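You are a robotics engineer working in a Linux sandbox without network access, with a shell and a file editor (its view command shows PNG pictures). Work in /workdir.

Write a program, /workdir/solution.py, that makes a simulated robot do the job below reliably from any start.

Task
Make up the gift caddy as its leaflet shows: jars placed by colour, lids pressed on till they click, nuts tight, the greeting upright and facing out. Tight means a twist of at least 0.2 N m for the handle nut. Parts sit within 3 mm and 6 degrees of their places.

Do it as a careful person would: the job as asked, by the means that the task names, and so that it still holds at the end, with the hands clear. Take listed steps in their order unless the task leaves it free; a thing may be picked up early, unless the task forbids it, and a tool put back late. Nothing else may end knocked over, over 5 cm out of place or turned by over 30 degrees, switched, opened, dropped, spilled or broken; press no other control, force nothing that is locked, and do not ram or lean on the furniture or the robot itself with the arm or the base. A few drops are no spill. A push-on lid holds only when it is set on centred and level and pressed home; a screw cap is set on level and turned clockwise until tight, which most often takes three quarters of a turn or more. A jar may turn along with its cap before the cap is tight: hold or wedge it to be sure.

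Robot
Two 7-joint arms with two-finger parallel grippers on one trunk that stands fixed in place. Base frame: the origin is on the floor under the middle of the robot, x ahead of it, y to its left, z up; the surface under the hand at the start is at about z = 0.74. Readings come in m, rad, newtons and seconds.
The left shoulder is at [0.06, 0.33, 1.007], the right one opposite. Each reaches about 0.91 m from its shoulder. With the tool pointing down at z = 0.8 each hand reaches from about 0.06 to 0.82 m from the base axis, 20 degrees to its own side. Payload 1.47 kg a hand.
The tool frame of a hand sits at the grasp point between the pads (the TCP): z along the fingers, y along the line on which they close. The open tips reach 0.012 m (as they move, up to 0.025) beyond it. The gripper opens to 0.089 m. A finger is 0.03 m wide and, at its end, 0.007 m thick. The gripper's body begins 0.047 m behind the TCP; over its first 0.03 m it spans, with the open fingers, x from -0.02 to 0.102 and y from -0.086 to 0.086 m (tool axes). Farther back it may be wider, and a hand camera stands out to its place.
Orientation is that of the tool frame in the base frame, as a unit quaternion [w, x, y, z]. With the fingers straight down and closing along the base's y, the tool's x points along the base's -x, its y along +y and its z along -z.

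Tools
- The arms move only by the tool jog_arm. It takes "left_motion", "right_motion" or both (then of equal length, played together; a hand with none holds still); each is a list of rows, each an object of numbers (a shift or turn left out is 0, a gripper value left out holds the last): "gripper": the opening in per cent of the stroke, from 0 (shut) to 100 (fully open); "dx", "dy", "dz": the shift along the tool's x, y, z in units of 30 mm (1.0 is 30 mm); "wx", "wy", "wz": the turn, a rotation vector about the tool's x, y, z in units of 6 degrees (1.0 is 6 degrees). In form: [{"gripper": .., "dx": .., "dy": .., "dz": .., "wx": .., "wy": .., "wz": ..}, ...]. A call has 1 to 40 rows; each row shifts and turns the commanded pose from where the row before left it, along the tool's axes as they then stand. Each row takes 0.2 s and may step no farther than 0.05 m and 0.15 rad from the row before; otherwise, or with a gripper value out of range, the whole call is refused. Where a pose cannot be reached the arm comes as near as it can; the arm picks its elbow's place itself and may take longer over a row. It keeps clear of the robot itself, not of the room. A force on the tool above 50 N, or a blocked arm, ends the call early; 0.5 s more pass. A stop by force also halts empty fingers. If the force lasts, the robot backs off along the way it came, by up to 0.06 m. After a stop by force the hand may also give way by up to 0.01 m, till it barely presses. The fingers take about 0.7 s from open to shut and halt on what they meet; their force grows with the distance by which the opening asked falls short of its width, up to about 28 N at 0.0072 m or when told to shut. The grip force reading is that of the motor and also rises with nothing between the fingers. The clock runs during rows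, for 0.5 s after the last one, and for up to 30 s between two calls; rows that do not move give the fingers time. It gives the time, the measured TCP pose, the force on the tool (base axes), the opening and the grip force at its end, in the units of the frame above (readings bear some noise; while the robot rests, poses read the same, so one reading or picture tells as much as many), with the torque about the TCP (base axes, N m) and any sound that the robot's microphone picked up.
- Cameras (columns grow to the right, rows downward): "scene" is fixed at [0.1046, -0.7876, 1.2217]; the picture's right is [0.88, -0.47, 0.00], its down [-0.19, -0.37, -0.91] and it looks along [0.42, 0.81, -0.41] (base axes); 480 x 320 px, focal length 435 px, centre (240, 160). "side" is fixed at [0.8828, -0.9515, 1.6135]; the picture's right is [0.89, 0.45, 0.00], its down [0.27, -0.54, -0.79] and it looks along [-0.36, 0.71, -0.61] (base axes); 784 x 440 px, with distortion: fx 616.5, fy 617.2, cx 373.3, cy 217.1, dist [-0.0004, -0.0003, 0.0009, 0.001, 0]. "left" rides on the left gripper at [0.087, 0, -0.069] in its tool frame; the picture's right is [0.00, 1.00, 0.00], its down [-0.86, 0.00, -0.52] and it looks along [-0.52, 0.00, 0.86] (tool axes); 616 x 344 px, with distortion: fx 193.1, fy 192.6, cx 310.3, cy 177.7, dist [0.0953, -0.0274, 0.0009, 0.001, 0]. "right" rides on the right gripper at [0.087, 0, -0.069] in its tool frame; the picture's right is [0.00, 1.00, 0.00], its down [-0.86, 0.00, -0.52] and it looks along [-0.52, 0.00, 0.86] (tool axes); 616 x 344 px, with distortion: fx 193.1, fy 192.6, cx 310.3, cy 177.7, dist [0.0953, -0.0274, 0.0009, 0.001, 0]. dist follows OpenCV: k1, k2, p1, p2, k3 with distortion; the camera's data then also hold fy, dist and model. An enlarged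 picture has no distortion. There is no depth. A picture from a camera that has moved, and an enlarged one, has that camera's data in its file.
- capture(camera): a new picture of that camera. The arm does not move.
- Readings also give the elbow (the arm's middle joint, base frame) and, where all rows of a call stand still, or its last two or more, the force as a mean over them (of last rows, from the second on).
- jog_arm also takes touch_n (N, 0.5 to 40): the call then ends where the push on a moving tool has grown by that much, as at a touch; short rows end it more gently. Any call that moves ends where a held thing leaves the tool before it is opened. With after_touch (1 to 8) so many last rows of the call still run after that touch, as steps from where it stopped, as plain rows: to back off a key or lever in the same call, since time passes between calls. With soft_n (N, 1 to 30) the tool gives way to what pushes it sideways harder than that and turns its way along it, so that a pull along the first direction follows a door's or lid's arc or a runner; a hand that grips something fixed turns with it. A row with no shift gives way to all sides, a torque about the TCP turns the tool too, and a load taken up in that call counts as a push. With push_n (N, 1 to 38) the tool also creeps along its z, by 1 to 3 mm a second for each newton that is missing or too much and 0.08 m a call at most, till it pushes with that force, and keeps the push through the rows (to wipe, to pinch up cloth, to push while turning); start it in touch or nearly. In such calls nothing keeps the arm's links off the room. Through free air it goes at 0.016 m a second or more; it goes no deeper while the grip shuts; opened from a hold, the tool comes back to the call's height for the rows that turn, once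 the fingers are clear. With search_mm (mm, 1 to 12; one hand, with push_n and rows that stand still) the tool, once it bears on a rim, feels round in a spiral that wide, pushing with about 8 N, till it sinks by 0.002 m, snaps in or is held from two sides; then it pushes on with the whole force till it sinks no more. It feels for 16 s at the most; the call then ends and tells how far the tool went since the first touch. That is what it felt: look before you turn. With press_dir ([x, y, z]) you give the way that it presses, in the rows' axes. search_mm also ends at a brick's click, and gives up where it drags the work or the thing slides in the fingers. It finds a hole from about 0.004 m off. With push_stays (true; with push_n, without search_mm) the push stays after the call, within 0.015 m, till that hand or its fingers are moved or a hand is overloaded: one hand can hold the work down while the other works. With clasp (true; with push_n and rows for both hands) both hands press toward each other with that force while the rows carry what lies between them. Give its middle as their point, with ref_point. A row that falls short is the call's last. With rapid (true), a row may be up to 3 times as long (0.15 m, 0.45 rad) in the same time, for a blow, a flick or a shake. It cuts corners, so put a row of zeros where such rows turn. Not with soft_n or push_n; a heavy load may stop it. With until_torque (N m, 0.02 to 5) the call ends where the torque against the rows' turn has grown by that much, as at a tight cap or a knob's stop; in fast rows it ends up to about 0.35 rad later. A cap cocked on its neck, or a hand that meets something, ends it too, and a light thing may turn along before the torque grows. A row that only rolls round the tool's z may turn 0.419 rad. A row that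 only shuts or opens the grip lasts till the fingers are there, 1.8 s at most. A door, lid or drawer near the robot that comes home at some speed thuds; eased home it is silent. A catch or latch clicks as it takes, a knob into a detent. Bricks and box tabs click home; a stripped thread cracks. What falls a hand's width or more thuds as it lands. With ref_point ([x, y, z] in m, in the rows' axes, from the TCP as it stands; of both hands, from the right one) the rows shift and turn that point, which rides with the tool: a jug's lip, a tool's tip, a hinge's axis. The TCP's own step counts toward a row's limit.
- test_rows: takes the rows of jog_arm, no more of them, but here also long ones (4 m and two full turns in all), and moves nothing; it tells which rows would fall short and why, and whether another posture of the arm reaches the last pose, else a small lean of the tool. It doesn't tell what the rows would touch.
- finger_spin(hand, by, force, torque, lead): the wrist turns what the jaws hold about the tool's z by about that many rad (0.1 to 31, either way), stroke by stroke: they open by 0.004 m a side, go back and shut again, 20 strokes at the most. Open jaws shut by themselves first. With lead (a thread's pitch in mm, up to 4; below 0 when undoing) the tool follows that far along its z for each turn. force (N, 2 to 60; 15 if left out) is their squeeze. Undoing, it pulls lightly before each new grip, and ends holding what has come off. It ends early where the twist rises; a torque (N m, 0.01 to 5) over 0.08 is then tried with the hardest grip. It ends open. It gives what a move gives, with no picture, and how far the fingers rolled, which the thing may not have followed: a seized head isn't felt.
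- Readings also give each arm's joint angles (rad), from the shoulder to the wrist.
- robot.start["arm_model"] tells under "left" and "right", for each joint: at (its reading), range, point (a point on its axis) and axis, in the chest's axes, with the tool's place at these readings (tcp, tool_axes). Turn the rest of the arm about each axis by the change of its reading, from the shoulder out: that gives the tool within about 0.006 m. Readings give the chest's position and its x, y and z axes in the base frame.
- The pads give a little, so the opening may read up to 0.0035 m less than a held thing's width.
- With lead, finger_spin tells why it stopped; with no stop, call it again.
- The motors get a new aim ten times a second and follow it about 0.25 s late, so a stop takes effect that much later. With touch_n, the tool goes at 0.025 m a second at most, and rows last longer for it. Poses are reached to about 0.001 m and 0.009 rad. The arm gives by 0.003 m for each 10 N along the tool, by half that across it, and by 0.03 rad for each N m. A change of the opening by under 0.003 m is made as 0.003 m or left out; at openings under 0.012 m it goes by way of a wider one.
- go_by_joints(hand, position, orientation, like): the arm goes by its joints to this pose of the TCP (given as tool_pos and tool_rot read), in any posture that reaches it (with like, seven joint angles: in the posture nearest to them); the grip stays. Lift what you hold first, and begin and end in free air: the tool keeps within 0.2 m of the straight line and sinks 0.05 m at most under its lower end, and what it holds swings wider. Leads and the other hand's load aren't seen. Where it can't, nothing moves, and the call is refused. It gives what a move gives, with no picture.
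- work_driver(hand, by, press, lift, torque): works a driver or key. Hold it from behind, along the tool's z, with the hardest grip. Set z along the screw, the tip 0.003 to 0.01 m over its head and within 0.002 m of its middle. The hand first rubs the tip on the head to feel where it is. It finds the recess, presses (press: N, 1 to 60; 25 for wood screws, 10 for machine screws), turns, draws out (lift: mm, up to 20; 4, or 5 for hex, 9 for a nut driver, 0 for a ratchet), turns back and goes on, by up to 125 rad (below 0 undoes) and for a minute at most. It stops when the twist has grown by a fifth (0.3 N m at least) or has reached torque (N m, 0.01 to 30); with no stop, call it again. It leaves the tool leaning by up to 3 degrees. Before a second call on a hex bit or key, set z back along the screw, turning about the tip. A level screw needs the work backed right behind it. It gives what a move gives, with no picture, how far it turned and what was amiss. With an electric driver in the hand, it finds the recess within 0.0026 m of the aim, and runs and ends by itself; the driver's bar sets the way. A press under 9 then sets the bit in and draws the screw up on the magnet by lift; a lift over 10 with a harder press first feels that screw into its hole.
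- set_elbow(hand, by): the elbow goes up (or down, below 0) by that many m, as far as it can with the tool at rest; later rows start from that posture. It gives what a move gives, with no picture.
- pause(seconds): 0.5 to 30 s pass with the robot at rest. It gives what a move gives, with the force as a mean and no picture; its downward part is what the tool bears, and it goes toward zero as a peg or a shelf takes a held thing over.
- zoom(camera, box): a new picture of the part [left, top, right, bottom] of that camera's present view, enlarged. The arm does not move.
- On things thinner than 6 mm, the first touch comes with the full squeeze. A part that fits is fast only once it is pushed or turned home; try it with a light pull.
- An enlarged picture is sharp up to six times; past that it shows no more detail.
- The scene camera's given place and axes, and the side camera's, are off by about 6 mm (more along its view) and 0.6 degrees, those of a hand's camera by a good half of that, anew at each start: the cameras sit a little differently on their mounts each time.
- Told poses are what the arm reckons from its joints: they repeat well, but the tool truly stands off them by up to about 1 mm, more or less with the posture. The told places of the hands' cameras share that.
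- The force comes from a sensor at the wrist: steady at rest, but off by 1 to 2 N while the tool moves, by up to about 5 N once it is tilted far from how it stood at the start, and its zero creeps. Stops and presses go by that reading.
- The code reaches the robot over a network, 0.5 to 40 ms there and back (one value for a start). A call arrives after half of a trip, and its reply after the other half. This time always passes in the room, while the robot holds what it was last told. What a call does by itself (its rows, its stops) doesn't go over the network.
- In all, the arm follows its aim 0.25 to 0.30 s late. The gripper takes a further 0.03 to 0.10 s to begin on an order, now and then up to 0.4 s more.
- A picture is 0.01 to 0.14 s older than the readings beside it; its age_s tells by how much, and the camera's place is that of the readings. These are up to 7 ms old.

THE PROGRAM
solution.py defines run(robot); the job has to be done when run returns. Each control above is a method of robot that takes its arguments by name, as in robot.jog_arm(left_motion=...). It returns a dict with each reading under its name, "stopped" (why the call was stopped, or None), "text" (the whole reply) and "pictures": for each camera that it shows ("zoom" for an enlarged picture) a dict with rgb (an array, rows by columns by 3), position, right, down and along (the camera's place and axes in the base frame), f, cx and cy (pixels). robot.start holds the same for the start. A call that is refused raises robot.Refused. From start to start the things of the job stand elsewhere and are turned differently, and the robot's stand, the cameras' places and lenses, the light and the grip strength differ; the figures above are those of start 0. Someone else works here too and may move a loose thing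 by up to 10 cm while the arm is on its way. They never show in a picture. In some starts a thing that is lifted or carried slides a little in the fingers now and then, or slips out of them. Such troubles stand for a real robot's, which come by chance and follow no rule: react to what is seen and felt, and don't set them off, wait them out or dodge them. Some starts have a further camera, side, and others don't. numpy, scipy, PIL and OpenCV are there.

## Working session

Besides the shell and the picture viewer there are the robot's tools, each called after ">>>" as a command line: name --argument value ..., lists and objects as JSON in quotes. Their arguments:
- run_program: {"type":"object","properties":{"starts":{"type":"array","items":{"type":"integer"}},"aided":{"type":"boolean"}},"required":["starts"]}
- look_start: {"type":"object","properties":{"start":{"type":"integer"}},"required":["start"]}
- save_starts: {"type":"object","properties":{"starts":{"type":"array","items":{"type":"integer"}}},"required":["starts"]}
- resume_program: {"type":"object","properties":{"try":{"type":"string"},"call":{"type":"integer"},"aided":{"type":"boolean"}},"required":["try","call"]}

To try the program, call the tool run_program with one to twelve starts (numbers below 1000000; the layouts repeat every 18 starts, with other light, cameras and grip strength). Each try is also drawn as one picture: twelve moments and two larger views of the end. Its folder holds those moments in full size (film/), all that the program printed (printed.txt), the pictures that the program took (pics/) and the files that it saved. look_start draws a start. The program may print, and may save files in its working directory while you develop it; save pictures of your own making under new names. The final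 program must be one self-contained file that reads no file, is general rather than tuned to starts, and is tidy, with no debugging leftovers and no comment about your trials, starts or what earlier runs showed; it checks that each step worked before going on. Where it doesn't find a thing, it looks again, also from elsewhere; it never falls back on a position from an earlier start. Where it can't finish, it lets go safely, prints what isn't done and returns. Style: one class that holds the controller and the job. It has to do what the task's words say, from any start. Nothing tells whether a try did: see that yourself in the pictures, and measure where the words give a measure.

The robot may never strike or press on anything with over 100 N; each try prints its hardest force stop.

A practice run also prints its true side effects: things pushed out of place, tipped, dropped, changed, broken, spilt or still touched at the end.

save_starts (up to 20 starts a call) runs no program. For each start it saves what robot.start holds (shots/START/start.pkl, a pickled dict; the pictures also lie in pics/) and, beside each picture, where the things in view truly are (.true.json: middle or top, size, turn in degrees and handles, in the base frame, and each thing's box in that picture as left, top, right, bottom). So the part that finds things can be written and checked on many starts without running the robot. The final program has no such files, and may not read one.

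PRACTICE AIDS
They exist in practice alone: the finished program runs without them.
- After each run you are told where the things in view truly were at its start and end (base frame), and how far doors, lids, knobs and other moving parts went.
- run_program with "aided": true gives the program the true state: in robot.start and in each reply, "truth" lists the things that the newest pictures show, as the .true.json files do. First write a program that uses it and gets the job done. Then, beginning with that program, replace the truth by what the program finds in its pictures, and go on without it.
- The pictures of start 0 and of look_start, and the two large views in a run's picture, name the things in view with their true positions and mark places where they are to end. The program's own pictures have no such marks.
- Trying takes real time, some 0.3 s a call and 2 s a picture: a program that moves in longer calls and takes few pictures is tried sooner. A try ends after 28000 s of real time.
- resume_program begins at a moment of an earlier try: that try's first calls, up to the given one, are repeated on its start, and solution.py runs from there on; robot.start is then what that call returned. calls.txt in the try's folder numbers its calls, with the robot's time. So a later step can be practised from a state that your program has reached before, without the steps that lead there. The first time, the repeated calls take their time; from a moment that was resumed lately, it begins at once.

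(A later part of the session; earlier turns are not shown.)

```bash
cd /workdir; cat src/p1_geom.py src/p2_parts.py
```

```text
"""Make up the gift caddy as its leaflet shows: dividers, jars, lids, bar, nuts and plaque.

Lengths are in metres, except in the tables of shapes, which are in millimetres.
A pose is a 4 x 4 matrix; a shape is a list of boxes and cylinders in the frame of its part.
"""
from collections import Counter
from functools import lru_cache, wraps
from itertools import product
from types import SimpleNamespace as Record

import cv2
import numpy as np
from scipy.spatial.transform import Rotation

MM = 0.001
UP = np.array([0.0, 0.0, 1.0])


# ---------------------------------------------------------------- poses

def turn(vector):
    return cv2.Rodrigues(np.asarray(vector, float))[0]


def turn_vector(matrix):
    return Rotation.from_matrix(matrix[:3, :3]).as_rotvec()


def pose(position=(0, 0, 0), rotation=None):
    result = np.eye(4)
    result[:3, 3] = position
    if rotation is not None:
        result[:3, :3] = rotation[:3, :3]
    return result


def spin(axis, degrees):
    """The pose that only turns about the x (0), y (1) or z (2) axis."""
    return pose(rotation=turn(np.eye(3)[axis] * np.radians(degrees)))


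def inverse(frame):
    return pose(-frame[:3, :3].T @ frame[:3, 3], frame[:3, :3].T)


def carry(frame, points):
    return np.asarray(points) @ frame[:3, :3].T + frame[:3, 3]


def nudge(six):
    return pose(six[:3], turn(six[3:]))


def lifted(frame, height):
    return pose(UP * height) @ frame


def unit(vector):
    return vector / np.maximum(np.linalg.norm(vector, axis=-1, keepdims=True), 1e-12)


def heading(frame):
    return np.degrees(np.arctan2(frame[1, 0], frame[0, 0]))


def lean(frame):
    return np.degrees(np.arccos(np.clip(frame[2, 2], -1, 1)))


def aimed(axis):
    """A pose at the origin whose z points along the axis."""
    return pose(rotation=Rotation.align_vectors(axis, UP)[0].as_matrix())


def blend(a, b, share):
    return pose(a[:3, 3] + share * (b[:3, 3] - a[:3, 3]),
                a[:3, :3] @ turn(share * turn_vector(inverse(a) @ b)))


def angle_between(a, b):
    return np.arccos(np.clip(((a[:3, :3] * b[:3, :3]).sum() - 1) / 2, -1, 1))


def stride(a, b, step):
    """How many rows it takes from one pose to the other, at `step` metres or 0.12 rad a row."""
    return max(np.linalg.norm((a - b)[:3, 3]) / step, angle_between(a, b) / 0.12)


def straight(a, b, step):
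    count = max(1, int(np.ceil(stride(a, b, step))))
    return [blend(a, b, (i + 1) / count) for i in range(count)]


# ---------------------------------------------------------------- shapes

def box(x, y, z):
    """A box between the given limits (mm) along each axis."""
    limits = np.array([x, y, z], float) * MM
    return Record(round=False, centre=limits.mean(1), half=np.abs(limits[:, 1] - limits[:, 0]) / 2)


def cylinder(radius, z, x=0.0, y=0.0):
    """An upright cylinder (mm)."""
    solid = box((x - radius, x + radius), (y - radius, y + radius), z)
    solid.round = True
    return solid


def rim(solid, margin):
    """Points whose convex hull is the solid with a margin round it."""
    signs = np.array(list(product((-1, 1), repeat=3)), float)
    if solid.round:
        signs = np.array([(np.cos(a), np.sin(a), z) for a in np.radians(range(0, 360, 20)) for z in (-1, 1)])
    return solid.centre + signs * (solid.half + margin)


def distance_to(shape, points):
    """Signed distance from each point to the shape."""
    result = np.full(points.shape[:-1], np.inf)
    for solid in shape:
        off = points - solid.centre
        out = np.abs(off) - solid.half
        if solid.round:
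            out = np.stack([np.hypot(off[..., 0], off[..., 1]) - solid.half[0], out[..., 2]], -1)
        result = np.minimum(result, np.linalg.norm(np.maximum(out, 0), axis=-1) + np.minimum(out.max(-1), 0))
    return result


def hides(shape, points, eye):
    """Which points the shape hides from the eye (both in the shape's frame). A solid that holds the eye hides nothing."""
    ray = eye - points
    ray[np.abs(ray) < 1e-9] = 1e-9
    hidden = np.zeros(len(points), bool)
    for solid in shape:
        off, half = points - solid.centre, solid.half - 0.1 * MM
        a, b = (-half - off) / ray, (half - off) / ray
        near, far = np.minimum(a, b).max(1), np.maximum(a, b).min(1)
        if solid.round:
            square = (ray[:, :2] ** 2).sum(1)
            middle = -(off[:, :2] * ray[:, :2]).sum(1) / square
            spread = middle ** 2 - ((off[:, :2] ** 2).sum(1) - half[0] ** 2) / square
            root = np.sqrt(np.maximum(spread, 0))
            near, far = np.maximum(near, middle - root), np.minimum(far, middle + root)
        hidden |= (near < far) & (far > 0) & (far < 1)
    return hidden


def sharp_edges(shape, step):
    """Points along the shape's outer edges, and the edges' directions."""
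    points, tangents, first, second = [], [], [], []
    for solid in shape:
        if solid.round:
            angle = np.linspace(0, 2 * np.pi, max(16, int(2 * np.pi * solid.half[0] / step)), endpoint=False)
            outward = np.stack([np.cos(angle), np.sin(angle), 0 * angle], 1)
            for side in (-1, 1):
                points.append(solid.centre + outward * solid.half[0] + side * solid.half[2] * UP)
                tangents.append(np.cross(UP, outward))
                first.append(outward)
                second.append(np.tile(side * UP, (len(angle), 1)))
            continue
        for axis, s, t in product(range(3), (-1, 1), (-1, 1)):
            along, a, b = np.roll(np.eye(3), -axis, 0)
            count = max(3 if step < 2 * MM else 1, int(2 * solid.half[axis] / step))
            share = (np.arange(count)[:, None] + 0.5) / count * 2 - 1
            points.append(solid.centre + (share * along + s * a + t * b) * solid.half)
            for table, row in ((tangents, along), (first, s * a), (second, t * b)):
                table.append(np.tile(row, (count, 1)))
    points, tangents, first, second = map(np.vstack, (points, tangents, first, second))
    free = np.ones(len(points), bool)
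    for s, t in ((1, 1), (1, -1), (-1, 1)):
        free &= distance_to(shape, points + 0.2 * MM * (s * first + t * second)) > 0
    return points[free], tangents[free]


def outline(shape, eye, step):
    """Points along the sides of the shape's cylinders as the eye sees them."""
    points = [np.zeros((0, 3))]
    for solid in shape:
        off = eye - solid.centre
        reach = np.hypot(off[0], off[1])
        if solid.round and reach > 1.2 * solid.half[0]:
            count = max(1, int(2 * solid.half[2] / step))
            heights = ((np.arange(count)[:, None] + 0.5) / count * 2 - 1) * solid.half[2]
            for side in (-1, 1):
                angle = np.arctan2(off[1], off[0]) + side * np.arccos(solid.half[0] / reach)
                points.append(solid.centre + solid.half[0] * np.array([np.cos(angle), np.sin(angle), 0]) + heights * UP)
    points = np.vstack(points)
    return points, np.tile(UP, (len(points), 1))


def faces(solid, counts, top=True):
    """Points spread over a solid's sides and top, each in a row with the face's normal there."""
    rows = [(np.arange(count) + 0.5) / count * 2 - 1 for count in counts]
    if solid.round:
        ring = [np.array([np.cos(a), np.sin(a), 0]) for a in np.pi * rows[0]]
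        found = [(out + z * UP, out) for out in ring for z in rows[2]]
        found += [(r * out + UP, UP) for out in ring for r in (0.45, 0.8) if top]
    else:
        found = [(np.insert(place, axis, side), side * np.eye(3)[axis]) for axis in range(3) for side in (-1, 1)
                 for place in product(*(row for i, row in enumerate(rows) if i != axis))]
    return np.array([(*(solid.centre + place * solid.half), *normal) for place, normal in found], np.float32)


def fringe(solid, counts, margin):
    """Points that show beside a solid, `margin` mm off its sides, each with the way from which it is seen so."""
    sides = [row for row in faces(solid, (*counts[:2], 1)) if not row[5]]
    return np.array([(*(row[:3] + row[3:] * margin * MM + side * solid.half[2] * UP), *unit(0.4 * UP - side * row[3:]))
                     for row in sides for side in (-1, 1)], np.float32)


def model(shape, drawn=None, step=3.0, **more):
    """What is known of a kind of thing: its bulk, and the shape whose edges show in pictures."""
    drawn = shape if drawn is None else drawn
    low = np.min([solid.centre - solid.half for solid in shape], 0)
    high = np.max([solid.centre + solid.half for solid in shape], 0)
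    return Record(shape=shape, drawn=drawn, step=step * MM, edges=sharp_edges(drawn, step * MM),
                  hull=sharp_edges(shape, max(step, 5.0) * MM)[0], middle=(low + high) / 2, half=(high - low) / 2,
                  corners=np.array(list(product(*zip(low, high)))), **more)


def gap(mover, frame, obstacles, enough=0.03):
    """The least distance from a model at this pose to the obstacles (model, pose), up to `enough`."""
    least = enough
    for other, place in obstacles:
        there = inverse(place) @ frame
        if (np.abs(carry(there, mover.middle) - other.middle) - other.half - np.abs(there[:3, :3]) @ mover.half).max() > least:
            continue
        for points, solid, change in ((mover.hull, other, there), (other.hull, mover, inverse(there))):
            points = carry(change, points)
            points = points[(np.abs(points - solid.middle) < solid.half + max(least, 0)).all(1)]
            if len(points):
                least = min(least, distance_to(solid.shape, points).min())
    return least


# The caddy's frame: origin under the middle of the tray, x from the plaque's side to the back, z up.
FLOOR, POST_TOP, STUD_TOP, STUD_Y, RIB_Y = 8.0, 124.5, 146.0, 108.0, 34.0


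def caddy_shape():
    shape = [box((-73, 73), (-112, 112), (0, FLOOR)), box((-81, -73), (-40, 40), (6.7, 9.7))]
    for s in (-1, 1):
        shape += [box((s * 67.1, s * 72.9), (-112, 112), (0, 36)), box((-67.1, 67.1), (s * 100.1, s * 112), (0, 36)),
                  box((-15.8, 15.8), (s * 103.8, s * 111.9), (36, POST_TOP)),
                  cylinder(2.7, (POST_TOP, STUD_TOP), y=s * STUD_Y),
                  box((-81, -78.1), (s * 30.3, s * 40), (9.7, 36.4)), box((-78.1, -72.9), (s * 35.6, s * 40), (9.7, 36.4))]
        for t in (-1, 1):
            shape.append(box((t * 2.75, t * 6.15), (s * 95.3, s * 100.1), (FLOOR, 32.4)))
            shape += [box((s * 62.3, s * 67.1), (y + t * 2.75, y + t * 6.15), (FLOOR, 32.4)) for y in (-RIB_Y, RIB_Y)]
    return shape


def plate_shape(length, height, notches=(), notch_z=(0, 0)):
    """An upright plate, 4 mm thick along x."""
    rest = (0, notch_z[0]) if notch_z[0] else (notch_z[1], height)
    limits = [-length / 2, *(y + side for y in notches for side in (-2.5, 2.5)), length / 2]
    return [box((-2, 2), limits[i:i + 2], rest if i % 2 else (0, height)) for i in range(len(limits) - 1)]


def rack_shape(spacing):
    return [box((s * 2.6, s * 10.6), (t * spacing - 6, t * spacing + 6), (0, 8)) for s in (-1, 1) for t in (-1, 1)]


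def tip_reach(width):
    """How far the finger tips reach beyond the TCP at this opening; they swing on links of 55 mm."""
    return np.sqrt(0.055 ** 2 - (width / 2 - 0.0089) ** 2) - 0.030


@lru_cache(maxsize=None)
def hand_model(width_mm):
    tip, pad = tip_reach(width_mm * MM) / MM, width_mm / 2
    shape = [box((-24, 32), (-53, 53), (-80, -46)), box((-38, 38), (-53, 53), (-150, -80)),
             cylinder(48, (-200, -150)), cylinder(80, (-300, -200)), box((-59, -30), (-17, 17), (-121, -77)),
             box((74, 109), (-13, 13), (-100, -66)), box((37, 85), (-7, 7), (-126, -86))]
    for s in (-1, 1):
        shape += [box((-16, 16), (s * pad, s * (pad + 6.5)), (tip - 42, tip)),
                  box((-10, 10), (s * (pad + 6.5), s * (pad + 12.5)), (tip - 42, tip - 7)),
                  box((-16, 16), (s * pad, s * (pad + 17)), (-60, tip - 39)),
                  box((-9, 9), (s * (pad + 17), s * (pad + 32)), (-85, tip - 45)),
                  box((-9, 9), (s * (pad + 32), s * (54 + 0.38 * width_mm)), (-90, tip - 53))]
    return model(shape, step=6)


def hand_at(width):
    return hand_model(round(width / MM))


BOARD_TOP, TABLE_TOP = 0.752, 0.740
LABEL_Z = (17.0, 43.0)


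def plain(solid, counts, margin, step, colour, around=None, shape=None, holes=()):
    """The model of a thing that has one colour all over. A hole is drawn as a flat disc."""
    shape = shape or [solid]
    return model(shape, shape + list(holes), step, painted=[(colour, faces(solid, counts))],
                 beside=[(around or colour, fringe(solid, counts, margin))])


def leaflet_model():
    """The leaflet's sheet, known by the two dark pictures in its lowest row."""
    def spread(ys, zs):
        return np.array([(0, y * MM, z * MM, -1, 0, 0) for y in ys for z in zs], np.float32)

    return model([box((0, 4), (-210, 210), (z, z + 30)) for z in range(0, 330, 30)], step=10,
                 painted=[("warm", spread((-140, -120, -100, -80, -60, 75, 95, 115), (30, 45, 60, 72)))],
                 beside=[("warm", np.vstack([spread((-190, -170, -30, 0, 30, 165, 190), (20, 45, 70)),
                                             spread(range(-180, 181, 40), (3, 96))]))])


def jar_model(colour):
    label = cylinder(26.1, LABEL_Z)
    rolls = faces(cylinder(21, (0, 57)), (9, 1, 0))
    neck = cylinder(23.5, (49.5, 59.5))
    return model([cylinder(26, (0, 49.5)), neck], [label, neck, cylinder(21.8, (59, 59.75))], 1.5, beside=[],
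                 painted=[(colour, faces(label, (18, 1, 4), top=False)), (colour + " rolls", rolls)])


JARS = ("yellow jar", "green jar", "orange jar")
PLATES = ("short divider", "long divider", "plaque")
MODELS = {
    "board": plain(box((-170, 170), (-378, 378), (-12, 0)), (9, 20, 1), 10, 8, "warm", "tan"),
    "caddy": plain(box((-73, 73), (-112, 112), (0, 36)), (7, 10, 1), 9, 2.5, "brown", shape=caddy_shape()),
    "leaflet": leaflet_model(),
    "holder": plain(box((-81, -73), (-40, 40), (7, 10)), (2, 12, 1), 10, 3, "brass"),
    "short divider": model(plate_shape(132.6, 36, [0], (18, 36)), step=1.5),
    "long divider": model(plate_shape(198, 36, [-RIB_Y, RIB_Y], (0, 18.5)), step=1.5),
    "plaque": model(plate_shape(70, 44), step=1.5),
    **{kind: jar_model(kind.split()[0]) for kind in JARS},
    "lid": plain(cylinder(27, (0, 14)), (12, 1, 1), 5, 1.5, "red"),
    "bar": plain(box((-12, 12), (-121, 121), (0, 12)), (2, 14, 1), 6, 1.5, "brown",
                 holes=[cylinder(3.5, (11, 12.25), y=y) for y in (-STUD_Y, STUD_Y)]),
    "nut": plain(cylinder(13.8, (0, 14)), (10, 1, 2), 4, 1.0, "brass", holes=[cylinder(3.4, (13, 14.25))]),
}

# In the board's frame: the table; the partition, shelf, cabinet and walls round it; the racks and the plates that they hold.
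TABLE = model([box((-198, 600), (-412, 870), (-40, -12))], step=40)
ROOM = [box((-1500, -337), (464, 515), (-752, 350)), box((-238, 700), (678, 900), (545, 900)),
        box((240, 700), (-420, 900), (586, 1200)), box((-2000, 700), (870, 1000), (-752, 2000)),
        box((600, 700), (-2000, 1000), (-752, 2000))]
RACKS = [(kind, pose((x * MM, y * MM, 0)), model(rack_shape(spacing))) for kind, x, y, spacing in (
    ("short divider", -4.5, -240, 46.5), ("short divider", 60.5, -240, 46.5),
    ("long divider", 125.5, -260, 70), ("plaque", -79.5, -200, 21.5))]

# The ranges of hue (degrees) and saturation that make up each colour, after the white balance.
COLOURS = {
    "warm": [(-30, 65, 0.2, 1)],
    "tan": [(25, 42, 0.22, 0.6)],
    "brown": [(-20, 23, 0.12, 0.62), (8, 25, 0.62, 1)],
    "red": [(-30, 7, 0.3, 1), (-45, -2, 0.08, 0.3)],
    "brass": [(35, 64, 0.55, 1)],
    "yellow": [(36, 50, 0.68, 1)],
    "orange": [(14, 27, 0.76, 1)],
    "green": [(75, 150, 0.28, 1)],
    "yellow rolls": [(24, 35, 0.55, 1)],
    "orange rolls": [(10, 23, 0.55, 1)],
    "green rolls": [(41, 66, 0.36, 0.75)],
}

# The hand camera as it is told to sit in the tool's frame, and a tool that points straight down.
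MOUNT = pose((0.087, 0, -0.069), np.array([[0, 1, 0], [-0.8558, 0, -0.5173], [-0.5173, 0, 0.8558]]).T)
MOUNT[:3, :3] = Rotation.from_matrix(MOUNT[:3, :3]).as_matrix()
DOWN = spin(1, 180)
STROKE = 0.0888
FULL_STRETCH = 0.645
HANDS = ("left", "right")
OTHER = {"left": "right", "right": "left"}
SIDE = {"left": 1, "right": -1}
SWINGS = (0.0, -0.4, 0.4, -0.8, 0.8)
SAFE_Z = BOARD_TOP + 0.165
NARROW, WIDE = 0.007, 0.012  # The fingers' slack in and outside the caddy.
APPROACH = 0.06  # How far from a held thing the other hand lines up with it.
SEARCH = ((0, 0), (0, 0), (0, 1), (0, -1), (1, 0), (-1, 0), (0, 2), (0, -2))  # The shifts (mm) to try if it won't go in.
ROUND = (*JARS, "lid", "nut")


def at(x, y, z, yaw=0):
    return pose(np.array([x, y, z]) * MM) @ spin(2, yaw)


# The leaflet's steps: each part's kind, its place in the caddy's frame, and how far (mm) it slides down into it.
CELLS = [(kind, x, y) for kind, y in zip(JARS, (68, 0, -68)) for x in (-34.3, 34.3)]
STEPS = [
    [("short divider", at(0, y, FLOOR, 90), 28) for y in (RIB_Y, -RIB_Y)],
    [("long divider", at(0, 0, FLOOR), 36)],
    [(kind, at(x, y, FLOOR), 36) for kind, x, y in CELLS],
    [("lid", at(0, 0, 50), 10) for _ in CELLS],
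    [("bar", at(0, 0, POST_TOP), STUD_TOP - POST_TOP)],
    [("nut", at(0, y, POST_TOP + 12), STUD_TOP - POST_TOP - 12) for y in (STUD_Y, -STUD_Y)],
    [("plaque", at(-75.55, 0, 9.7), 27)],
]


# ---------------------------------------------------------------- grasps

def flip(kind, axis):
    """The half turn about an axis through the thing's middle."""
    return pose(MODELS[kind].middle) @ spin(axis, 180) @ pose(-MODELS[kind].middle)


@lru_cache(maxsize=None)
def symmetries(kind):
    """The turns that leave a thing as it was."""
    turns = [spin(2, yaw) for yaw in range(0, 360, 10 if kind in ROUND else 360 if kind == "plaque" else 180)]
    return turns + [turned @ flip(kind, 1) for turned in turns if kind in ("bar", "nut")]


def likenesses(kind):
    """The turns that leave a thing's bulk as it was, but not the thing: where its notch, mouth or greeting lies."""
    return [pose()] + [flip(kind, axis) for axis in {"plaque": (0, 1, 2), "bar": (), "nut": ()}.get(kind, (1,))]


def misplacement(kind, frame, goal):
    """How far, sideways and in height, the thing's farthest corner is from where it belongs."""
    points = MODELS[kind].corners * ((0, 0, 1) if kind in ROUND else 1)
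    offs = [carry(frame @ turned, points) - carry(goal, points) for turned in symmetries(kind)]
    off = min(offs, key=np.linalg.norm)
    return np.linalg.norm(off[:, :2], axis=1).max(), np.abs(off[:, 2]).max()


def pinches(kind):
    """The ways to pinch a thing across its x, and across its z with its x turned up.

    Each is (offset along its y, height of the finger tips, tilt about the line on which they close,
    further depth, cost), in mm and degrees. In the second list the heights count from the thing's middle.
    """
    def both(values):
        return sorted({side * value for value in values for side in (-1, 1)})

    def corner(tilt):
        return 16 * abs(np.sin(np.radians(tilt)))

    if kind in JARS:
        ways = ((39, 0, 0, 0), (42, 10, 0, 1), (33, 20, 0, 2), (29, 32, 3, 3), (29, 45, 7, 3.5), (28, 56, 9, 4),
                (28, 75, 12, 3.5), (28, 90, 14, 3), (28, 90, 8, 5), (17, 90, 14, 4))
        return [(0, height, tilt, depth, cost) for height, size, depth, cost in ways for tilt in both([size])], \
            [(0, 0, 0, 0, 5), (0, 13, 0, 0, 7)]
    if kind in ("lid", "nut"):
        ways = [(0, 3, 0, 0, 0), (0, 5, 0, 0, 0.3), (0, 8, 0, 0, 2)]
        ways += [(0, 2 + corner(tilt), tilt, 0, abs(tilt) / 12) for tilt in both((10, 20))]
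        ways += [(6 * np.sign(tilt), 2 + corner(tilt), tilt, 0, 4) for tilt in both((35, 50))]
        return ways + [(0, 7, tilt, 9, 3 + (90 - abs(tilt)) / 30) for tilt in both((65, 90))], []
    if kind == "bar":
        return [(offset, height + corner(tilt), tilt, 0, abs(tilt) / 15 + abs(abs(offset) - 40) / 30 + height / 8)
                for offset in both((0, 40, 70, 95)) for height, tilts in ((2.5, (0, 10, 20)), (6, (0,))) for tilt in both(tilts)], \
            [(offset, -8 + corner(tilt), tilt, 0, 1 + abs(tilt) / 15 + abs(offset) / 60)
             for offset in both((0, 40, 80)) for tilt in both((0, 20))]
    offsets = both({"short divider": (0, 20, 38, 56), "long divider": (0, 10, 50, 66, 88), "plaque": (0, 15, 31)}[kind])
    if kind == "plaque":
        ways = [(offset, 36.5 + abs(tilt) / 6, tilt, 0, abs(tilt) / 15) for offset in (-31, 31) for tilt in both((0, 12))]
        ways += [(offset, 28, tilt, 0, 2 + abs(tilt) / 15) for offset in offsets for tilt in both((0, 25))]
    else:
        ways = [(offset, 19, tilt, 0, abs(tilt) / 15 + abs(offset) / 30) for offset in offsets for tilt in both((0, 13, 25, 36))]
        ways += [(offset, 27, 0, 0, 2 + abs(offset) / 30) for offset in offsets]
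    return ways, [(offset, height + corner(tilt), tilt, 0, 1.5 + height / 6 + abs(tilt) / 15 + abs(offset) / 60)
                  for offset in offsets for height, tilt in ((-7, 0), (-1, 0), (-7, -20), (-7, 20))]


@lru_cache(maxsize=None)
def grasps(kind):
    """The ways to hold a thing, best first: the tool's pose in the thing's frame, and the width between the pads."""
    model, found = MODELS[kind], []
    for axis, origin, ways in zip((0, 2), (pose(), pose(model.middle) @ spin(1, 90)), pinches(kind)):
        width = 2 * model.half[axis]
        for offset, height, tilt, depth, cost in ways:
            frame = origin @ at(0, offset, height, 90) @ spin(1, tilt) @ DOWN @ pose((0, 0, depth * MM - tip_reach(width)))
            if gap(hand_at(width + WIDE), frame, [(model, pose())]) > 0.004:
                found += [Record(frame=turned @ frame, width=width, cost=cost) for turned in likenesses(kind)]
    return sorted(found, key=lambda grasp: grasp.cost)


# ---------------------------------------------------------------- room to move

def lowest(bodies, frame):
    """The height of the lowest point of the bodies (model, pose in the tool's frame) with the tool at this pose."""
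    return min(carry(frame @ place, body.hull)[:, 2].min() for body, place in bodies)


def skyline(obstacles):
    """A function that tells how far some points must rise to pass over the obstacles and the board with room to spare."""
    corner, cell = np.array([-0.3, -1.0]), 0.004
    heights = np.full((550, 450), BOARD_TOP, np.float32)
    solids = [carry(frame, rim(solid, 0)) for other, frame in obstacles for solid in other.shape]
    for points in sorted(solids, key=lambda points: points[:, 2].max()):
        cells = np.round((points[:, :2] - corner) / cell).astype(np.int32)
        cv2.fillConvexPoly(heights, cv2.convexHull(cells), max(float(points[:, 2].max()), BOARD_TOP))
    heights = cv2.dilate(heights, cv2.getStructuringElement(cv2.MORPH_ELLIPSE, (7, 7))) + 0.018

    def wanting(points):
        cells = np.clip(np.round((points[..., :2] - corner) / cell).astype(int), 0, (449, 549))
        return (heights[cells[..., 1], cells[..., 0]] - points[..., 2]).max(-1)

    return wanting


# ---------------------------------------------------------------- the arms' joints

def arm_chain(told, chest):
    """The arm's joint axes and tool pose with all joints at zero, in the base frame."""
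    points, axes = carry(chest, told["point"]), unit(np.array(told["axis"]) @ chest[:3, :3].T)
    tool = chest @ pose(told["tcp"], Rotation.from_matrix(np.array(told["tool_axes"]).T).as_matrix())
    for i, angle in enumerate(told["at"]):
        back = pose(points[i]) @ pose(rotation=turn(-angle * axes[i])) @ pose(-points[i])
        points[i + 1:], axes[i + 1:], tool = carry(back, points[i + 1:]), axes[i + 1:] @ back[:3, :3].T, back @ tool
    return Record(points=points, axes=axes, tool=tool, limits=np.array(told["range"]))


def forward(chain, angles):
    """The tool's pose, and each joint's point and axis, at these joint angles."""
    rotation, shift, points, axes = np.eye(3), np.zeros(3), [], []
    for point, axis, angle in zip(chain.points, chain.axes, angles):
        points.append(rotation @ point + shift)
        axes.append(rotation @ axis)
        rotation = rotation @ turn(axis * angle)
        shift = points[-1] - rotation @ point
    return pose(shift, rotation) @ chain.tool, np.array(points), np.array(axes)


def stretch(chain, goal):
    """How far the wrist's last bend lies from the shoulder with the tool at this pose."""
    wrist = carry(goal, (0, 0, -0.247)) - chain.points[0]
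    return np.linalg.norm(wrist - 0.076 * unit(wrist - (wrist @ goal[:3, 2]) * goal[:3, 2]))


def arm_clear(chain, angles, board):
    """Whether the arm keeps well off the room at these joint angles."""
    tool, points, _ = forward(chain, angles)
    shoulder, elbow, wrist, flange = points[[1, 3, 5, 6]]
    spots = [(shoulder + elbow) / 2, elbow, (elbow + wrist) / 2, wrist, flange, tool[:3, 3], (tool @ MOUNT)[:3, 3]]
    return board is None or (distance_to(ROOM, carry(inverse(board), spots)) > (0.08, 0.135, 0.11, 0.1, 0.08, 0.08, 0.05)).all()


def joints_for(chain, goal, swing=0.0):
    """Joint angles that reach the pose with some travel to spare, or None. The elbow is up, and aside by the swing."""
    if not 0.15 < stretch(chain, goal) < FULL_STRETCH:
        return None
    wrist = carry(goal, (0, 0, -0.247)) - chain.points[0]
    sense = chain.axes[0][2]
    angles = np.array([sense * np.arctan2(wrist[1], wrist[0]), 0.2, swing, 1.6, 0, 1.3, 0])
    left_over = inverse(forward(chain, angles)[0]) @ goal
    angles[6] = sense * np.radians(heading(left_over))
    for _ in range(25):
        tool, points, axes = forward(chain, angles)
        miss = np.r_[goal[:3, 3] - tool[:3, 3], 0.3 * cv2.Rodrigues(goal[:3, :3] @ tool[:3, :3].T)[0].ravel()]
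        if np.linalg.norm(miss) < 2e-4:
            angles[6] = (angles[6] + np.pi) % (2 * np.pi) - np.pi
            spare = np.minimum(angles - chain.limits[:, 0], chain.limits[:, 1] - angles)
            sound = spare.min() > 0.25 and angles[3] > 0.68 and angles[5] > 0.25 and abs(angles[0]) < 1.5
            return angles if sound else None
        slopes = np.vstack([np.cross(axes, tool[:3, 3] - points).T, 0.3 * axes.T])
        slopes[:, 2] = 0
        change = slopes.T @ np.linalg.solve(slopes @ slopes.T + 1e-4 * np.eye(6), miss)
        angles = angles + change * min(1, 0.5 / np.abs(change).max())
    return None
```

```bash
cd /workdir; cat src/p3_fit.py
```

```text
# ---------------------------------------------------------------- fitting shapes to pictures

def make_view(shot, hand, tool, mount, opening, gains):
    """An undistorted picture with its camera's pose and the pixels that the hand itself leaves free."""
    rgb = np.asarray(shot["rgb"])
    tone = cv2.GaussianBlur(np.sqrt(rgb.astype(np.float32) / 255 + 0.02), (0, 0), 0.7)
    grain = max(float(np.median(np.linalg.norm(np.diff(tone, axis=1), axis=2))), 0.002)
    view = Record(rgb=rgb, tone=tone, grain=grain, f=shot["f"], centre=np.array([shot["cx"], shot["cy"]]) - 0.5,
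                  hand=hand, tool=tool, camera=tool @ mount, free=np.ones(rgb.shape[:2], np.uint8), gains=gains, maps={})
    body = hand_at(opening + 0.002).shape
    for solid in [body[0], *body[6:]]:
        corners = carry(inverse(mount), rim(solid, 1.5 * MM))
        cv2.fillConvexPoly(view.free, cv2.convexHull(np.round(project(view, corners)).astype(np.int32)), 0)
    return view


def project(view, points):
    """Pixel places of points that are given in the camera's frame."""
    return points[..., :2] / np.maximum(points[..., 2:], 0.01) * view.f + view.centre


def sample(image, pixels):
    flat = pixels.reshape(-1, 2).astype(np.float32)
    padded = np.resize(flat, (len(flat) // 1000 + 1, 1000, 2))
    values = cv2.remap(image, padded, None, cv2.INTER_LINEAR, borderMode=cv2.BORDER_REPLICATE)
    return values.reshape(-1, *image.shape[2:])[:len(flat)].reshape(*pixels.shape[:-1], *image.shape[2:])


def shown(view, pixels, margin=4):
    """Which pixels lie in the picture and not on the hand."""
    inside = ((pixels > margin) & (pixels < np.array(view.rgb.shape[1::-1]) - 1 - margin)).all(-1)
    return inside & (sample(view.free, pixels) > 0)


def unhidden(view, points, others):
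    """Which points (base frame) lie in the picture with neither the hand nor the other things before them."""
    local = carry(inverse(view.camera), points)
    seen = shown(view, project(view, local)) & (local[:, 2] > 0.02)
    for other, frame in others:
        back = inverse(frame)
        seen[seen] = ~hides(other.shape, carry(back, points[seen]), carry(back, view.camera[:3, 3]))
    return seen


def visible_edges(model, frame, view, others):
    """The model's edge points and their directions, as far as the view shows them."""
    eye = carry(inverse(frame), view.camera[:3, 3])
    sides = outline(model.drawn, eye, model.step)
    points, tangents = (np.vstack(pair) for pair in zip(model.edges, sides))
    seen = ~hides(model.drawn, points, eye)
    seen &= np.linalg.norm(np.cross(unit(eye - points), tangents), axis=1) > 0.15
    seen[seen] = unhidden(view, carry(frame, points[seen]), others)
    return points[seen], tangents[seen]


def edge_normals(view, to_camera, points, tangents):
    pixels = project(view, carry(to_camera, points))
    along = unit(project(view, carry(to_camera, points + 0.1 * MM * tangents)) - pixels)
    return pixels, along[..., ::-1] * (1, -1)


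def nearest_edges(view, pixels, normals, reach):
    """For each pixel, how far along its normal the picture's edge lies, and how clear that is (0 to 1)."""
    steps = np.arange(-np.ceil(2 * reach) - 2, np.ceil(2 * reach) + 2.1, 0.5)
    line = pixels[:, None] + normals[:, None] * steps[:, None]
    along = normals[:, None, ::-1] * (-1, 1)
    profile = sum(sample(view.tone, line + shift * along) for shift in (-1.5, 0, 1.5)) / 3
    slope = np.linalg.norm(profile[:, 2:] - profile[:, :-2], axis=2)
    before, middle, after = slope[:, :-2], slope[:, 1:-1], slope[:, 2:]
    steps = steps[2:-2]
    clear = np.clip(middle / (middle + 4 * view.grain) * 1.25 - 0.25, 0, 1)
    best = ((middle >= before) & (middle > after)) * np.sqrt(middle) * clear * np.exp(-0.5 * (steps / reach) ** 2)
    at = np.arange(len(pixels)), best.argmax(1)
    fine = 0.25 * (after[at] - before[at]) / np.maximum(2 * middle[at] - before[at] - after[at], 1e-6)
    return steps[at[1]] + np.clip(fine, -0.5, 0.5), clear[at] * (best[at] > 0)


def fit_edges(sightings, placed, spread, reaches):
    """Adjust some figures till the models' edges lie on the pictures' edges.

    sightings: (view, model, other things) for each picture; placed(figures) gives for each of them the poses
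    of the camera and of the model. The figures start at zero and are expected within `spread` of it; each
    round looks for edges within its reach (mm).
    Returns the figures and, for each sighting, the share of the model's edges that were found.
    """
    spread = np.asarray(spread, float)
    figures = np.zeros(len(spread))
    for reach in reaches:
        marks = []
        for (view, model, others), (camera, frame) in zip(sightings, placed(figures)):
            view = Record(**{**vars(view), "camera": camera})
            points, tangents = visible_edges(model, frame, view, others)
            pixels, normals = edge_normals(view, inverse(camera) @ frame, points, tangents)
            per_mm = view.f * MM / max(carry(inverse(camera) @ frame, model.middle)[2], 0.05)
            fine = max(1.0, 0.3 * per_mm)
            offsets, clear = nearest_edges(view, pixels, normals, max(fine, reach * per_mm))
            marks.append(Record(view=view, points=points, normals=normals / fine, clear=clear,
                                goals=pixels + normals * offsets[:, None],
                                reach=np.full(len(points), max(1.0, reach * per_mm / fine))))

        def misses(values):
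            return [((project(m.view, carry(inverse(camera) @ frame, m.points)) - m.goals) * m.normals).sum(1)
                    for m, (camera, frame) in zip(marks, placed(values))]

        miss = np.concatenate(misses(figures))
        clear, reach = np.concatenate([m.clear for m in marks]), np.concatenate([m.reach for m in marks])
        slopes = np.stack([(np.concatenate(misses(figures + 1e-5 * row)) - miss) / 1e-5
                           for row in np.eye(len(spread))], 1)
        change = np.zeros(len(spread))
        for scale in np.geomspace(reach, np.maximum(0.4, reach / 4), 6) if len(miss) else ():
            weight = 0.25 * clear / (1 + ((miss + slopes @ change) / scale) ** 2) ** 2 / scale ** 2
            change = -np.linalg.solve((slopes.T * weight) @ slopes + np.diag(spread ** -2.0),
                                      (slopes.T * weight) @ miss + figures / spread ** 2)
        figures = figures + change
    found = [np.mean((np.abs(miss) < 1.0) & (m.clear > 0.25)) if len(miss) >= 10 else np.nan
             for m, miss in zip(marks, misses(figures))]
    return figures, np.array(found)


def fit_pose(model, frame, views, others, shift, twist, reaches=(4, 3, 2, 1, 0.5), axes=None):
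    """The pose near the given one that suits the views best, and the share of its edges that were found.

    It is expected within `shift` (mm) along and `twist` (degrees) about each of the base's or the given axes.
    """
    pivot = pose(carry(frame, model.middle), axes)

    def moved(figures):
        return pivot @ nudge(figures) @ inverse(pivot) @ frame

    figures, found = fit_edges([(view, model, others) for view in views],
                               lambda values: [(view.camera, moved(values)) for view in views],
                               np.r_[np.array(shift) * MM, np.radians(twist)], reaches)
    return moved(figures), 0.0 if np.isnan(found).all() else float(np.nanmean(found))


def align(view, model, frame, others):
    """Turn the view's camera a little, so that a known thing shows in its place. Returns the share of its edges found."""
    def turned(figures):
        return view.camera @ pose(rotation=turn(figures))

    figures, found = fit_edges([(view, model, others)], lambda values: [(turned(values), frame)], (0.003, 0.003, 0.002),
                               (3, 2, 1, 0.5))
    if found[0] > 0.4:
        view.camera = turned(figures)
    return np.nan_to_num(found[0])


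def edge_field(view, blur):
    """The picture's edges, blurred by so many pixels. Each is the cosine and sine of twice its normal's angle."""
    if "edges" not in view.maps:
        across, down = (cv2.Sobel(view.tone, cv2.CV_32F, *order, scale=1 / 8) for order in ((1, 0), (0, 1)))
        doubled = np.dstack([(across ** 2 - down ** 2).sum(2), 2 * (across * down).sum(2)])
        size = np.sqrt(np.linalg.norm(doubled, axis=2))
        ridge = cv2.Canny(*((slope * 2 / view.grain * 10).astype(np.int16) for slope in (across, down)), 25, 45, L2gradient=True)
        view.maps["edges"] = unit(doubled) * ((ridge > 0) * view.free * size / (size + 2 * view.grain))[..., None].astype(np.float32)
    if blur not in view.maps:
        view.maps[blur] = cv2.GaussianBlur(view.maps["edges"], (0, 0), blur) * 2.5 * blur
    return view.maps[blur]


def edge_support(view, points, tangents, blur):
    """How well (up to 1) the picture's edges run along the tangents at these points, all in the camera's frame."""
    pixels = project(view, points)
    x, y = np.moveaxis(unit(tangents[..., :2] * points[..., 2:] - points[..., :2] * tangents[..., 2:]), -1, 0)
    width = np.clip(round(blur * view.f / max(np.median(points[..., 2]), 0.05)), 1, 12)
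    field = sample(edge_field(view, int(width)), pixels)
    return np.clip(field[..., 0] * (y * y - x * x) - 2 * field[..., 1] * x * y, -0.3, 1)


def fit_load(model, tool, in_hand, views, others):
    """How a thing truly lies in the hand, and the share of its edges found. It may have slid and turned between the pads."""
    slides = np.array([at(x, 0, z + 12) @ spin(1, pitch) @ at(0, 0, -12) for x in range(-16, 17, 2) for z in range(-8, 21, 2)
                       for pitch in range(-27, 28, 3)])
    frames, scores = tool @ slides @ in_hand, np.zeros(len(slides))
    for view in views:
        points, tangents = (values[::3] for values in visible_edges(model, tool @ in_hand, view, others))
        change = (inverse(view.camera) @ frames).astype(np.float32)
        turns = change[:, :3, :3].transpose(0, 2, 1)
        if len(points) > 3:
            scores += edge_support(view, points @ turns + change[:, None, :3, 3], tangents @ turns, 1.2 * MM).mean(1)
    fits = [fit_pose(model, frame, views, others, (2, 0.4, 2), (0.3, 2, 0.3), (4, 3, 2, 1, 0.5, 0.3), tool)
            for frame in (tool @ in_hand, frames[scores.argmax()])]
    frame, found = fits[fits[1][1] > fits[0][1] + 0.06]
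    return inverse(tool) @ frame, found


def fit_mount(views, caddy, others):
    """How the camera truly sits on the hand, from its views of the caddy. Also the caddy's pose and the share found."""
    def solved(figures):
        return MOUNT @ nudge(figures[:6]), caddy @ nudge(figures[6:])

    def placed(figures):
        mount, frame = solved(figures)
        return [(view.tool @ mount, frame) for view in views]

    spread = np.r_[np.full(3, 4 * MM), np.full(3, 0.012), 8 * MM, 8 * MM, 0.02 * MM, 0.001, 0.001, 0.03]
    figures, found = fit_edges([(view, MODELS["caddy"], others) for view in views], placed, spread,
                               (7, 6, 5, 4, 3, 2, 1, 0.5, 0.3))
    return *solved(figures), float(np.min(np.nan_to_num(found)))
```

```bash
cd /workdir; cat src/p4_find.py
```

```text
# ---------------------------------------------------------------- finding things by their colours

def white_balance(rgb):
    """Gains for red, green and blue that make the grey parts of the picture neutral."""
    pixels = np.asarray(rgb)[::2, ::2].reshape(-1, 3).astype(np.float32)
    pixels = pixels[(pixels.min(1) > 60) & (pixels.max(1) < 245)]
    gains = np.ones(3, np.float32)
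    for tolerance in (0.25, 0.15, 0.1, 0.07):
        balanced = pixels * gains
        grey = pixels[balanced.min(1) > (1 - tolerance) * balanced.max(1)]
        if len(grey) > 100:
            gains = 1 / np.median(grey / grey.mean(1, keepdims=True), 0)
    return gains


def tint(view, colour, blur=1):
    """A mask of the pixels that have the colour, blurred by so many pixels."""
    if (colour, blur) not in view.maps:
        balanced = cv2.GaussianBlur(view.rgb.astype(np.float32), (0, 0), 0.8) * view.gains / 255
        hue, saturation, value = cv2.split(cv2.cvtColor(balanced, cv2.COLOR_RGB2HSV))
        mask = np.any([((hue - first) % 360 < last - first) & (saturation >= least) & (saturation <= most)
                       for first, last, least, most in COLOURS[colour]], 0) & (value > 0.06)
        view.maps[colour, blur] = cv2.GaussianBlur(mask.astype(np.float32), (0, 0), blur)
    return view.maps[colour, blur]


def blinded(view, others):
    """The view without the pixels that the other things take up."""
    free = view.free.copy()
    for other, frame in others:
        for solid in other.shape:
            corners = carry(inverse(view.camera) @ frame, rim(solid, 2 * MM))
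            if corners[:, 2].min() > 0.02:
                cv2.fillConvexPoly(free, cv2.convexHull(np.round(project(view, corners)).astype(np.int32)), 0)
    return Record(**{**vars(view), "free": free})


def coloured_share(patches, frames, views, blur):
    """For each pose, the share of the patches' points that the views show in the patches' colours."""
    hits, seen = np.zeros((2, len(frames)))
    for view, (colour, rows) in product(views, patches):
        change = (inverse(view.camera) @ frames).astype(np.float32)
        points, normals = (rows[:, i:i + 3] @ change[:, :3, :3].transpose(0, 2, 1) for i in (0, 3))
        points += change[:, None, :3, 3]
        pixels = project(view, points)
        weight = np.clip(-(normals * unit(points)).sum(2) - 0.15, 0, 1) * shown(view, pixels, 1) * (points[..., 2] > 0.02)
        width = np.clip(round(blur * view.f / np.linalg.norm(change[:, :3, 3], axis=1).mean()), 1, 12)
        hits += (weight * sample(tint(view, colour, int(width)), pixels)).sum(1)
        seen += weight.sum(1)
    return hits / (seen + 0.02 * sum(len(rows) for _, rows in patches) + 1e-6)


def agreement(model, frames, views, blur=MM):
    """For each pose, how much more the views show the model's colours on it than beside it (up to 1)."""
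    frames = np.asarray(frames)
    return coloured_share(model.painted, frames, views, blur) - 0.7 * coloured_share(model.beside, frames, views, blur)


def seeds(model, views, middle, reach, step):
    """Places on a grid round the middle, at the middle's height, where the views show the model's colour."""
    offsets = np.mgrid[-reach:reach:step, -reach:reach:step].reshape(2, -1).T
    places = middle + np.c_[offsets, np.zeros(len(offsets))]
    hits, seen = np.zeros(len(places)), np.zeros(len(places))
    for view in views:
        local = carry(inverse(view.camera), places)
        pixels = project(view, local)
        width = int(view.f * min(model.half[0], 0.026) / np.linalg.norm(view.camera[:3, 3] - middle)) * 2 + 1
        weight = shown(view, pixels, 1) & (local[:, 2] > 0.02)
        mask = sum(tint(view, colour) for colour, _ in model.painted) * view.free
        hits += weight * sample(cv2.blur(mask, (width, width)), pixels)
        seen += weight
    return places[hits > 0.25 * seen]


def climb(model, frame, views, step, angle):
    """Slide and turn the pose on its support till its colour agrees best. Returns it with its agreement."""
    for _ in range(5):
        middle = carry(frame, model.middle)
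        tries = [pose(middle + (x, y, 0)) @ spin(2, turned) @ pose(-middle) @ frame
                 for x, y, turned in product((0, -step, step), (0, -step, step), (0, -angle, angle) if angle else (0,))]
        scores = agreement(model, tries, views, step / 3)
        frame, step, angle = tries[scores.argmax()], step * 0.6, angle * 0.6
    return frame, scores.max()


def beyond(board, points):
    """How far each point lies outside the board, along the board's x and y."""
    return np.abs(carry(inverse(board), points)[..., :2]) - MODELS["board"].half[:2]


def support(board, points, overhang=0.0):
    """The height of what lies under each point: the board or the table."""
    return np.where(beyond(board, points).max(-1) < overhang, BOARD_TOP, TABLE_TOP) if board is not None else BOARD_TOP


def attitudes(kind):
    """The ways in which a thing of this kind rests on a level surface."""
    if kind in JARS:
        return [pose()] + [pose((0, 0, 0.026)) @ spin(2, yaw) @ spin(1, 90) for yaw in range(0, 180, 20)]
    yaws = {"board": range(-15, 16, 5), "caddy": range(0, 180, 10), "bar": range(0, 180, 5)}
    return [spin(2, yaw) for yaw in yaws.get(kind, (0,))]


def candidates(kind, views, middle, reach, board, count=1):
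    """Up to `count` poses near the middle where the views show such a thing, each with its agreement."""
    model = MODELS[kind]
    step = float(np.clip(0.2 * model.half[0], 0.004, 0.014))
    places = seeds(model, views, np.r_[middle[:2], BOARD_TOP + model.middle[2]], reach, step)
    frames = np.zeros((0, 4, 4))
    for attitude in attitudes(kind):
        turned = np.tile(attitude, (len(places), 1, 1))
        turned[:, :2, 3] = places[:, :2] - carry(attitude, model.middle)[:2]
        turned[:, 2, 3] += support(board, places, 0.008)
        frames = np.vstack([frames, turned])
    scores = [score for first in range(0, len(frames), 2000)
              for score in agreement(model, frames[first:first + 2000], views, step / 2)]
    frames, found = frames[np.argsort(scores)[::-1]], []
    while len(frames) and len(found) < count:
        frame, score = climb(model, frames[0], views, step, 90 / len(attitudes(kind)) if len(attitudes(kind)) > 1 else 0)
        found.append((frame, score))
        middles = frames[:, :3, :3] @ model.middle + frames[:, :3, 3]
        frames = frames[np.linalg.norm(middles - carry(frame, model.middle), axis=1) > 1.6 * model.half[:2].max()]
    return found


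def tipped(model, frame, board):
    """The pose of a flat thing that has tipped over the board's edge onto the table, or None where it cannot."""
    outside = beyond(board, carry(frame, model.middle))
    axis = int(outside.argmax())
    outward = board[:3, axis] * np.sign(carry(inverse(board), frame[:3, 3])[axis])
    edge = board[:3, 3] + outward * MODELS["board"].half[axis]
    overhang = ((carry(frame, model.hull) - edge) @ outward).max()
    if outside.max() < -0.005 or overhang > 2 * model.half[0] + 0.02:
        return None
    angle = np.arcsin(min((BOARD_TOP - TABLE_TOP) / max(overhang, MM), 0.6))
    hinge = pose(edge, turn(np.cross(UP, outward) * angle)) @ pose(-edge)
    result = hinge @ lifted(frame, BOARD_TOP - frame[2, 3])
    return pose((carry(frame, model.middle) - carry(result, model.middle)) * (1, 1, 0)) @ result


def mouth_first(frame, views):
    """Above 0 if a lying jar's z points to its mouth: the label's large letters stand on that side."""
    heights = np.linspace(1, 9, 9)[:, None, None] * MM * UP
    ring = np.array([(np.cos(a), np.sin(a), 0) for a in np.radians(range(0, 360, 3))])
    balance = 0.0
    for view in views:
        change = inverse(view.camera) @ frame
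        facing = -(unit(carry(change, 0.026 * ring + MODELS[JARS[0]].middle)) * (ring @ change[:3, :3].T)).sum(1)
        for side in (-1, 1):
            pixels = project(view, carry(change, 0.026 * ring[facing > 0.4] + (np.mean(LABEL_Z) * MM * UP + side * heights)))
            tones = sample(view.tone, pixels)
            balance += side * (np.maximum(np.linalg.norm(np.diff(tones, axis=1), axis=2) - 2 * view.grain, 0)
                               * shown(view, pixels)[:, 1:]).sum()
    return balance


def settle(kind, frame, views, others, board):
    """The exact pose of a thing that rests near the given pose, and the share of its edges that show there."""
    model = MODELS[kind]
    outside = beyond(board, carry(frame, model.middle)).max()
    level = (4, 4, 0.3), (0.01, 0.01, 6)
    if kind in JARS:
        frame, found = fit_pose(model, frame, views, others, *level)
        if lean(frame) > 45 and mouth_first(frame, views) < 0:
            frame = frame @ pose(model.middle) @ spin(0, 180) @ pose(-model.middle)
        return frame, found
    frame = pose(frame[:3, 3] * (1, 1, 0), spin(2, heading(frame)))
    fits = [fit_pose(model, lifted(frame, height), views, others, *level)
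            for height, possible in ((BOARD_TOP, outside < 0.006), (TABLE_TOP, outside > 0.006)) if possible]
    leaning = tipped(model, lifted(frame, BOARD_TOP), board)
    if leaning is not None:
        fits.append(fit_pose(model, leaning, views, others, (4, 4, 1.5), (4, 4, 4)))
    return max(fits, key=lambda fit: fit[1])


def find_parts(views, wanted, middle, reach, others, board):
    """The loose parts near the middle, as (kind, pose), up to the wanted number of each kind."""
    found = []
    for group in ((*JARS, "lid"), ("bar", "nut")):
        taken = others + [(MODELS[kind], frame) for kind, frame in found]
        rest = [blinded(view, taken) for view in views]
        offers = []
        for kind in (kind for kind in group if wanted.get(kind)):
            for frame, score in candidates(kind, rest, middle, reach, board, wanted[kind] + 1):
                if score > 0.22:
                    frame, share = settle(kind, frame, views, taken, board)
                    offers.append((score + share, kind, frame))
        for quality, kind, frame in sorted(offers, key=lambda offer: -offer[0]):
            taken = others + [(MODELS[kind], frame) for kind, frame in found]
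            if quality > 0.8 and sum(kind == other for other, _ in found) < wanted[kind] \
                    and gap(MODELS[kind], frame, taken) > -0.005:
                found.append((kind, frame))
    return found


def find_leaflet(views, board):
    """The pose of the leaflet that leans behind the board, or None."""
    frames = [board @ pose((x, y, TABLE_TOP - BOARD_TOP)) @ spin(2, yaw) @ spin(1, 29)
              for x in np.arange(0.17, 0.3, 0.012) for y in np.arange(-0.12, 0.22, 0.012) for yaw in range(-20, 21, 5)]
    model = MODELS["leaflet"]
    frame, score = climb(model, frames[agreement(model, frames, views, 0.006).argmax()], views, 0.008, 2)
    return frame if score > 0.5 else None


def find_plates(views, wanted, racks, others):
    """The plates that stand in the racks, as (kind, pose), up to the wanted number of each kind."""
    offers = []
    for rack, kind in product(racks, PLATES):
        if wanted.get(kind) and rack.model.half[1] < MODELS[kind].half[1] and (kind == "plaque") == (rack is racks[-1]):
            frame, found = fit_pose(MODELS[kind], rack.frame, views, others, (1, 4, 0.01), (0.01, 0.01, 1),
                                    (3, 2, 1, 0.5), rack.frame)
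            offers.append((found, kind, frame))
    found = []
    for share, kind, frame in sorted(offers, key=lambda offer: -offer[0]):
        if share > 0.5 and sum(kind == other for other, _ in found) < wanted[kind] \
                and gap(MODELS[kind], frame, [(MODELS[other], place) for other, place in found]) > 0:
            found.append((kind, frame))
    return found
```

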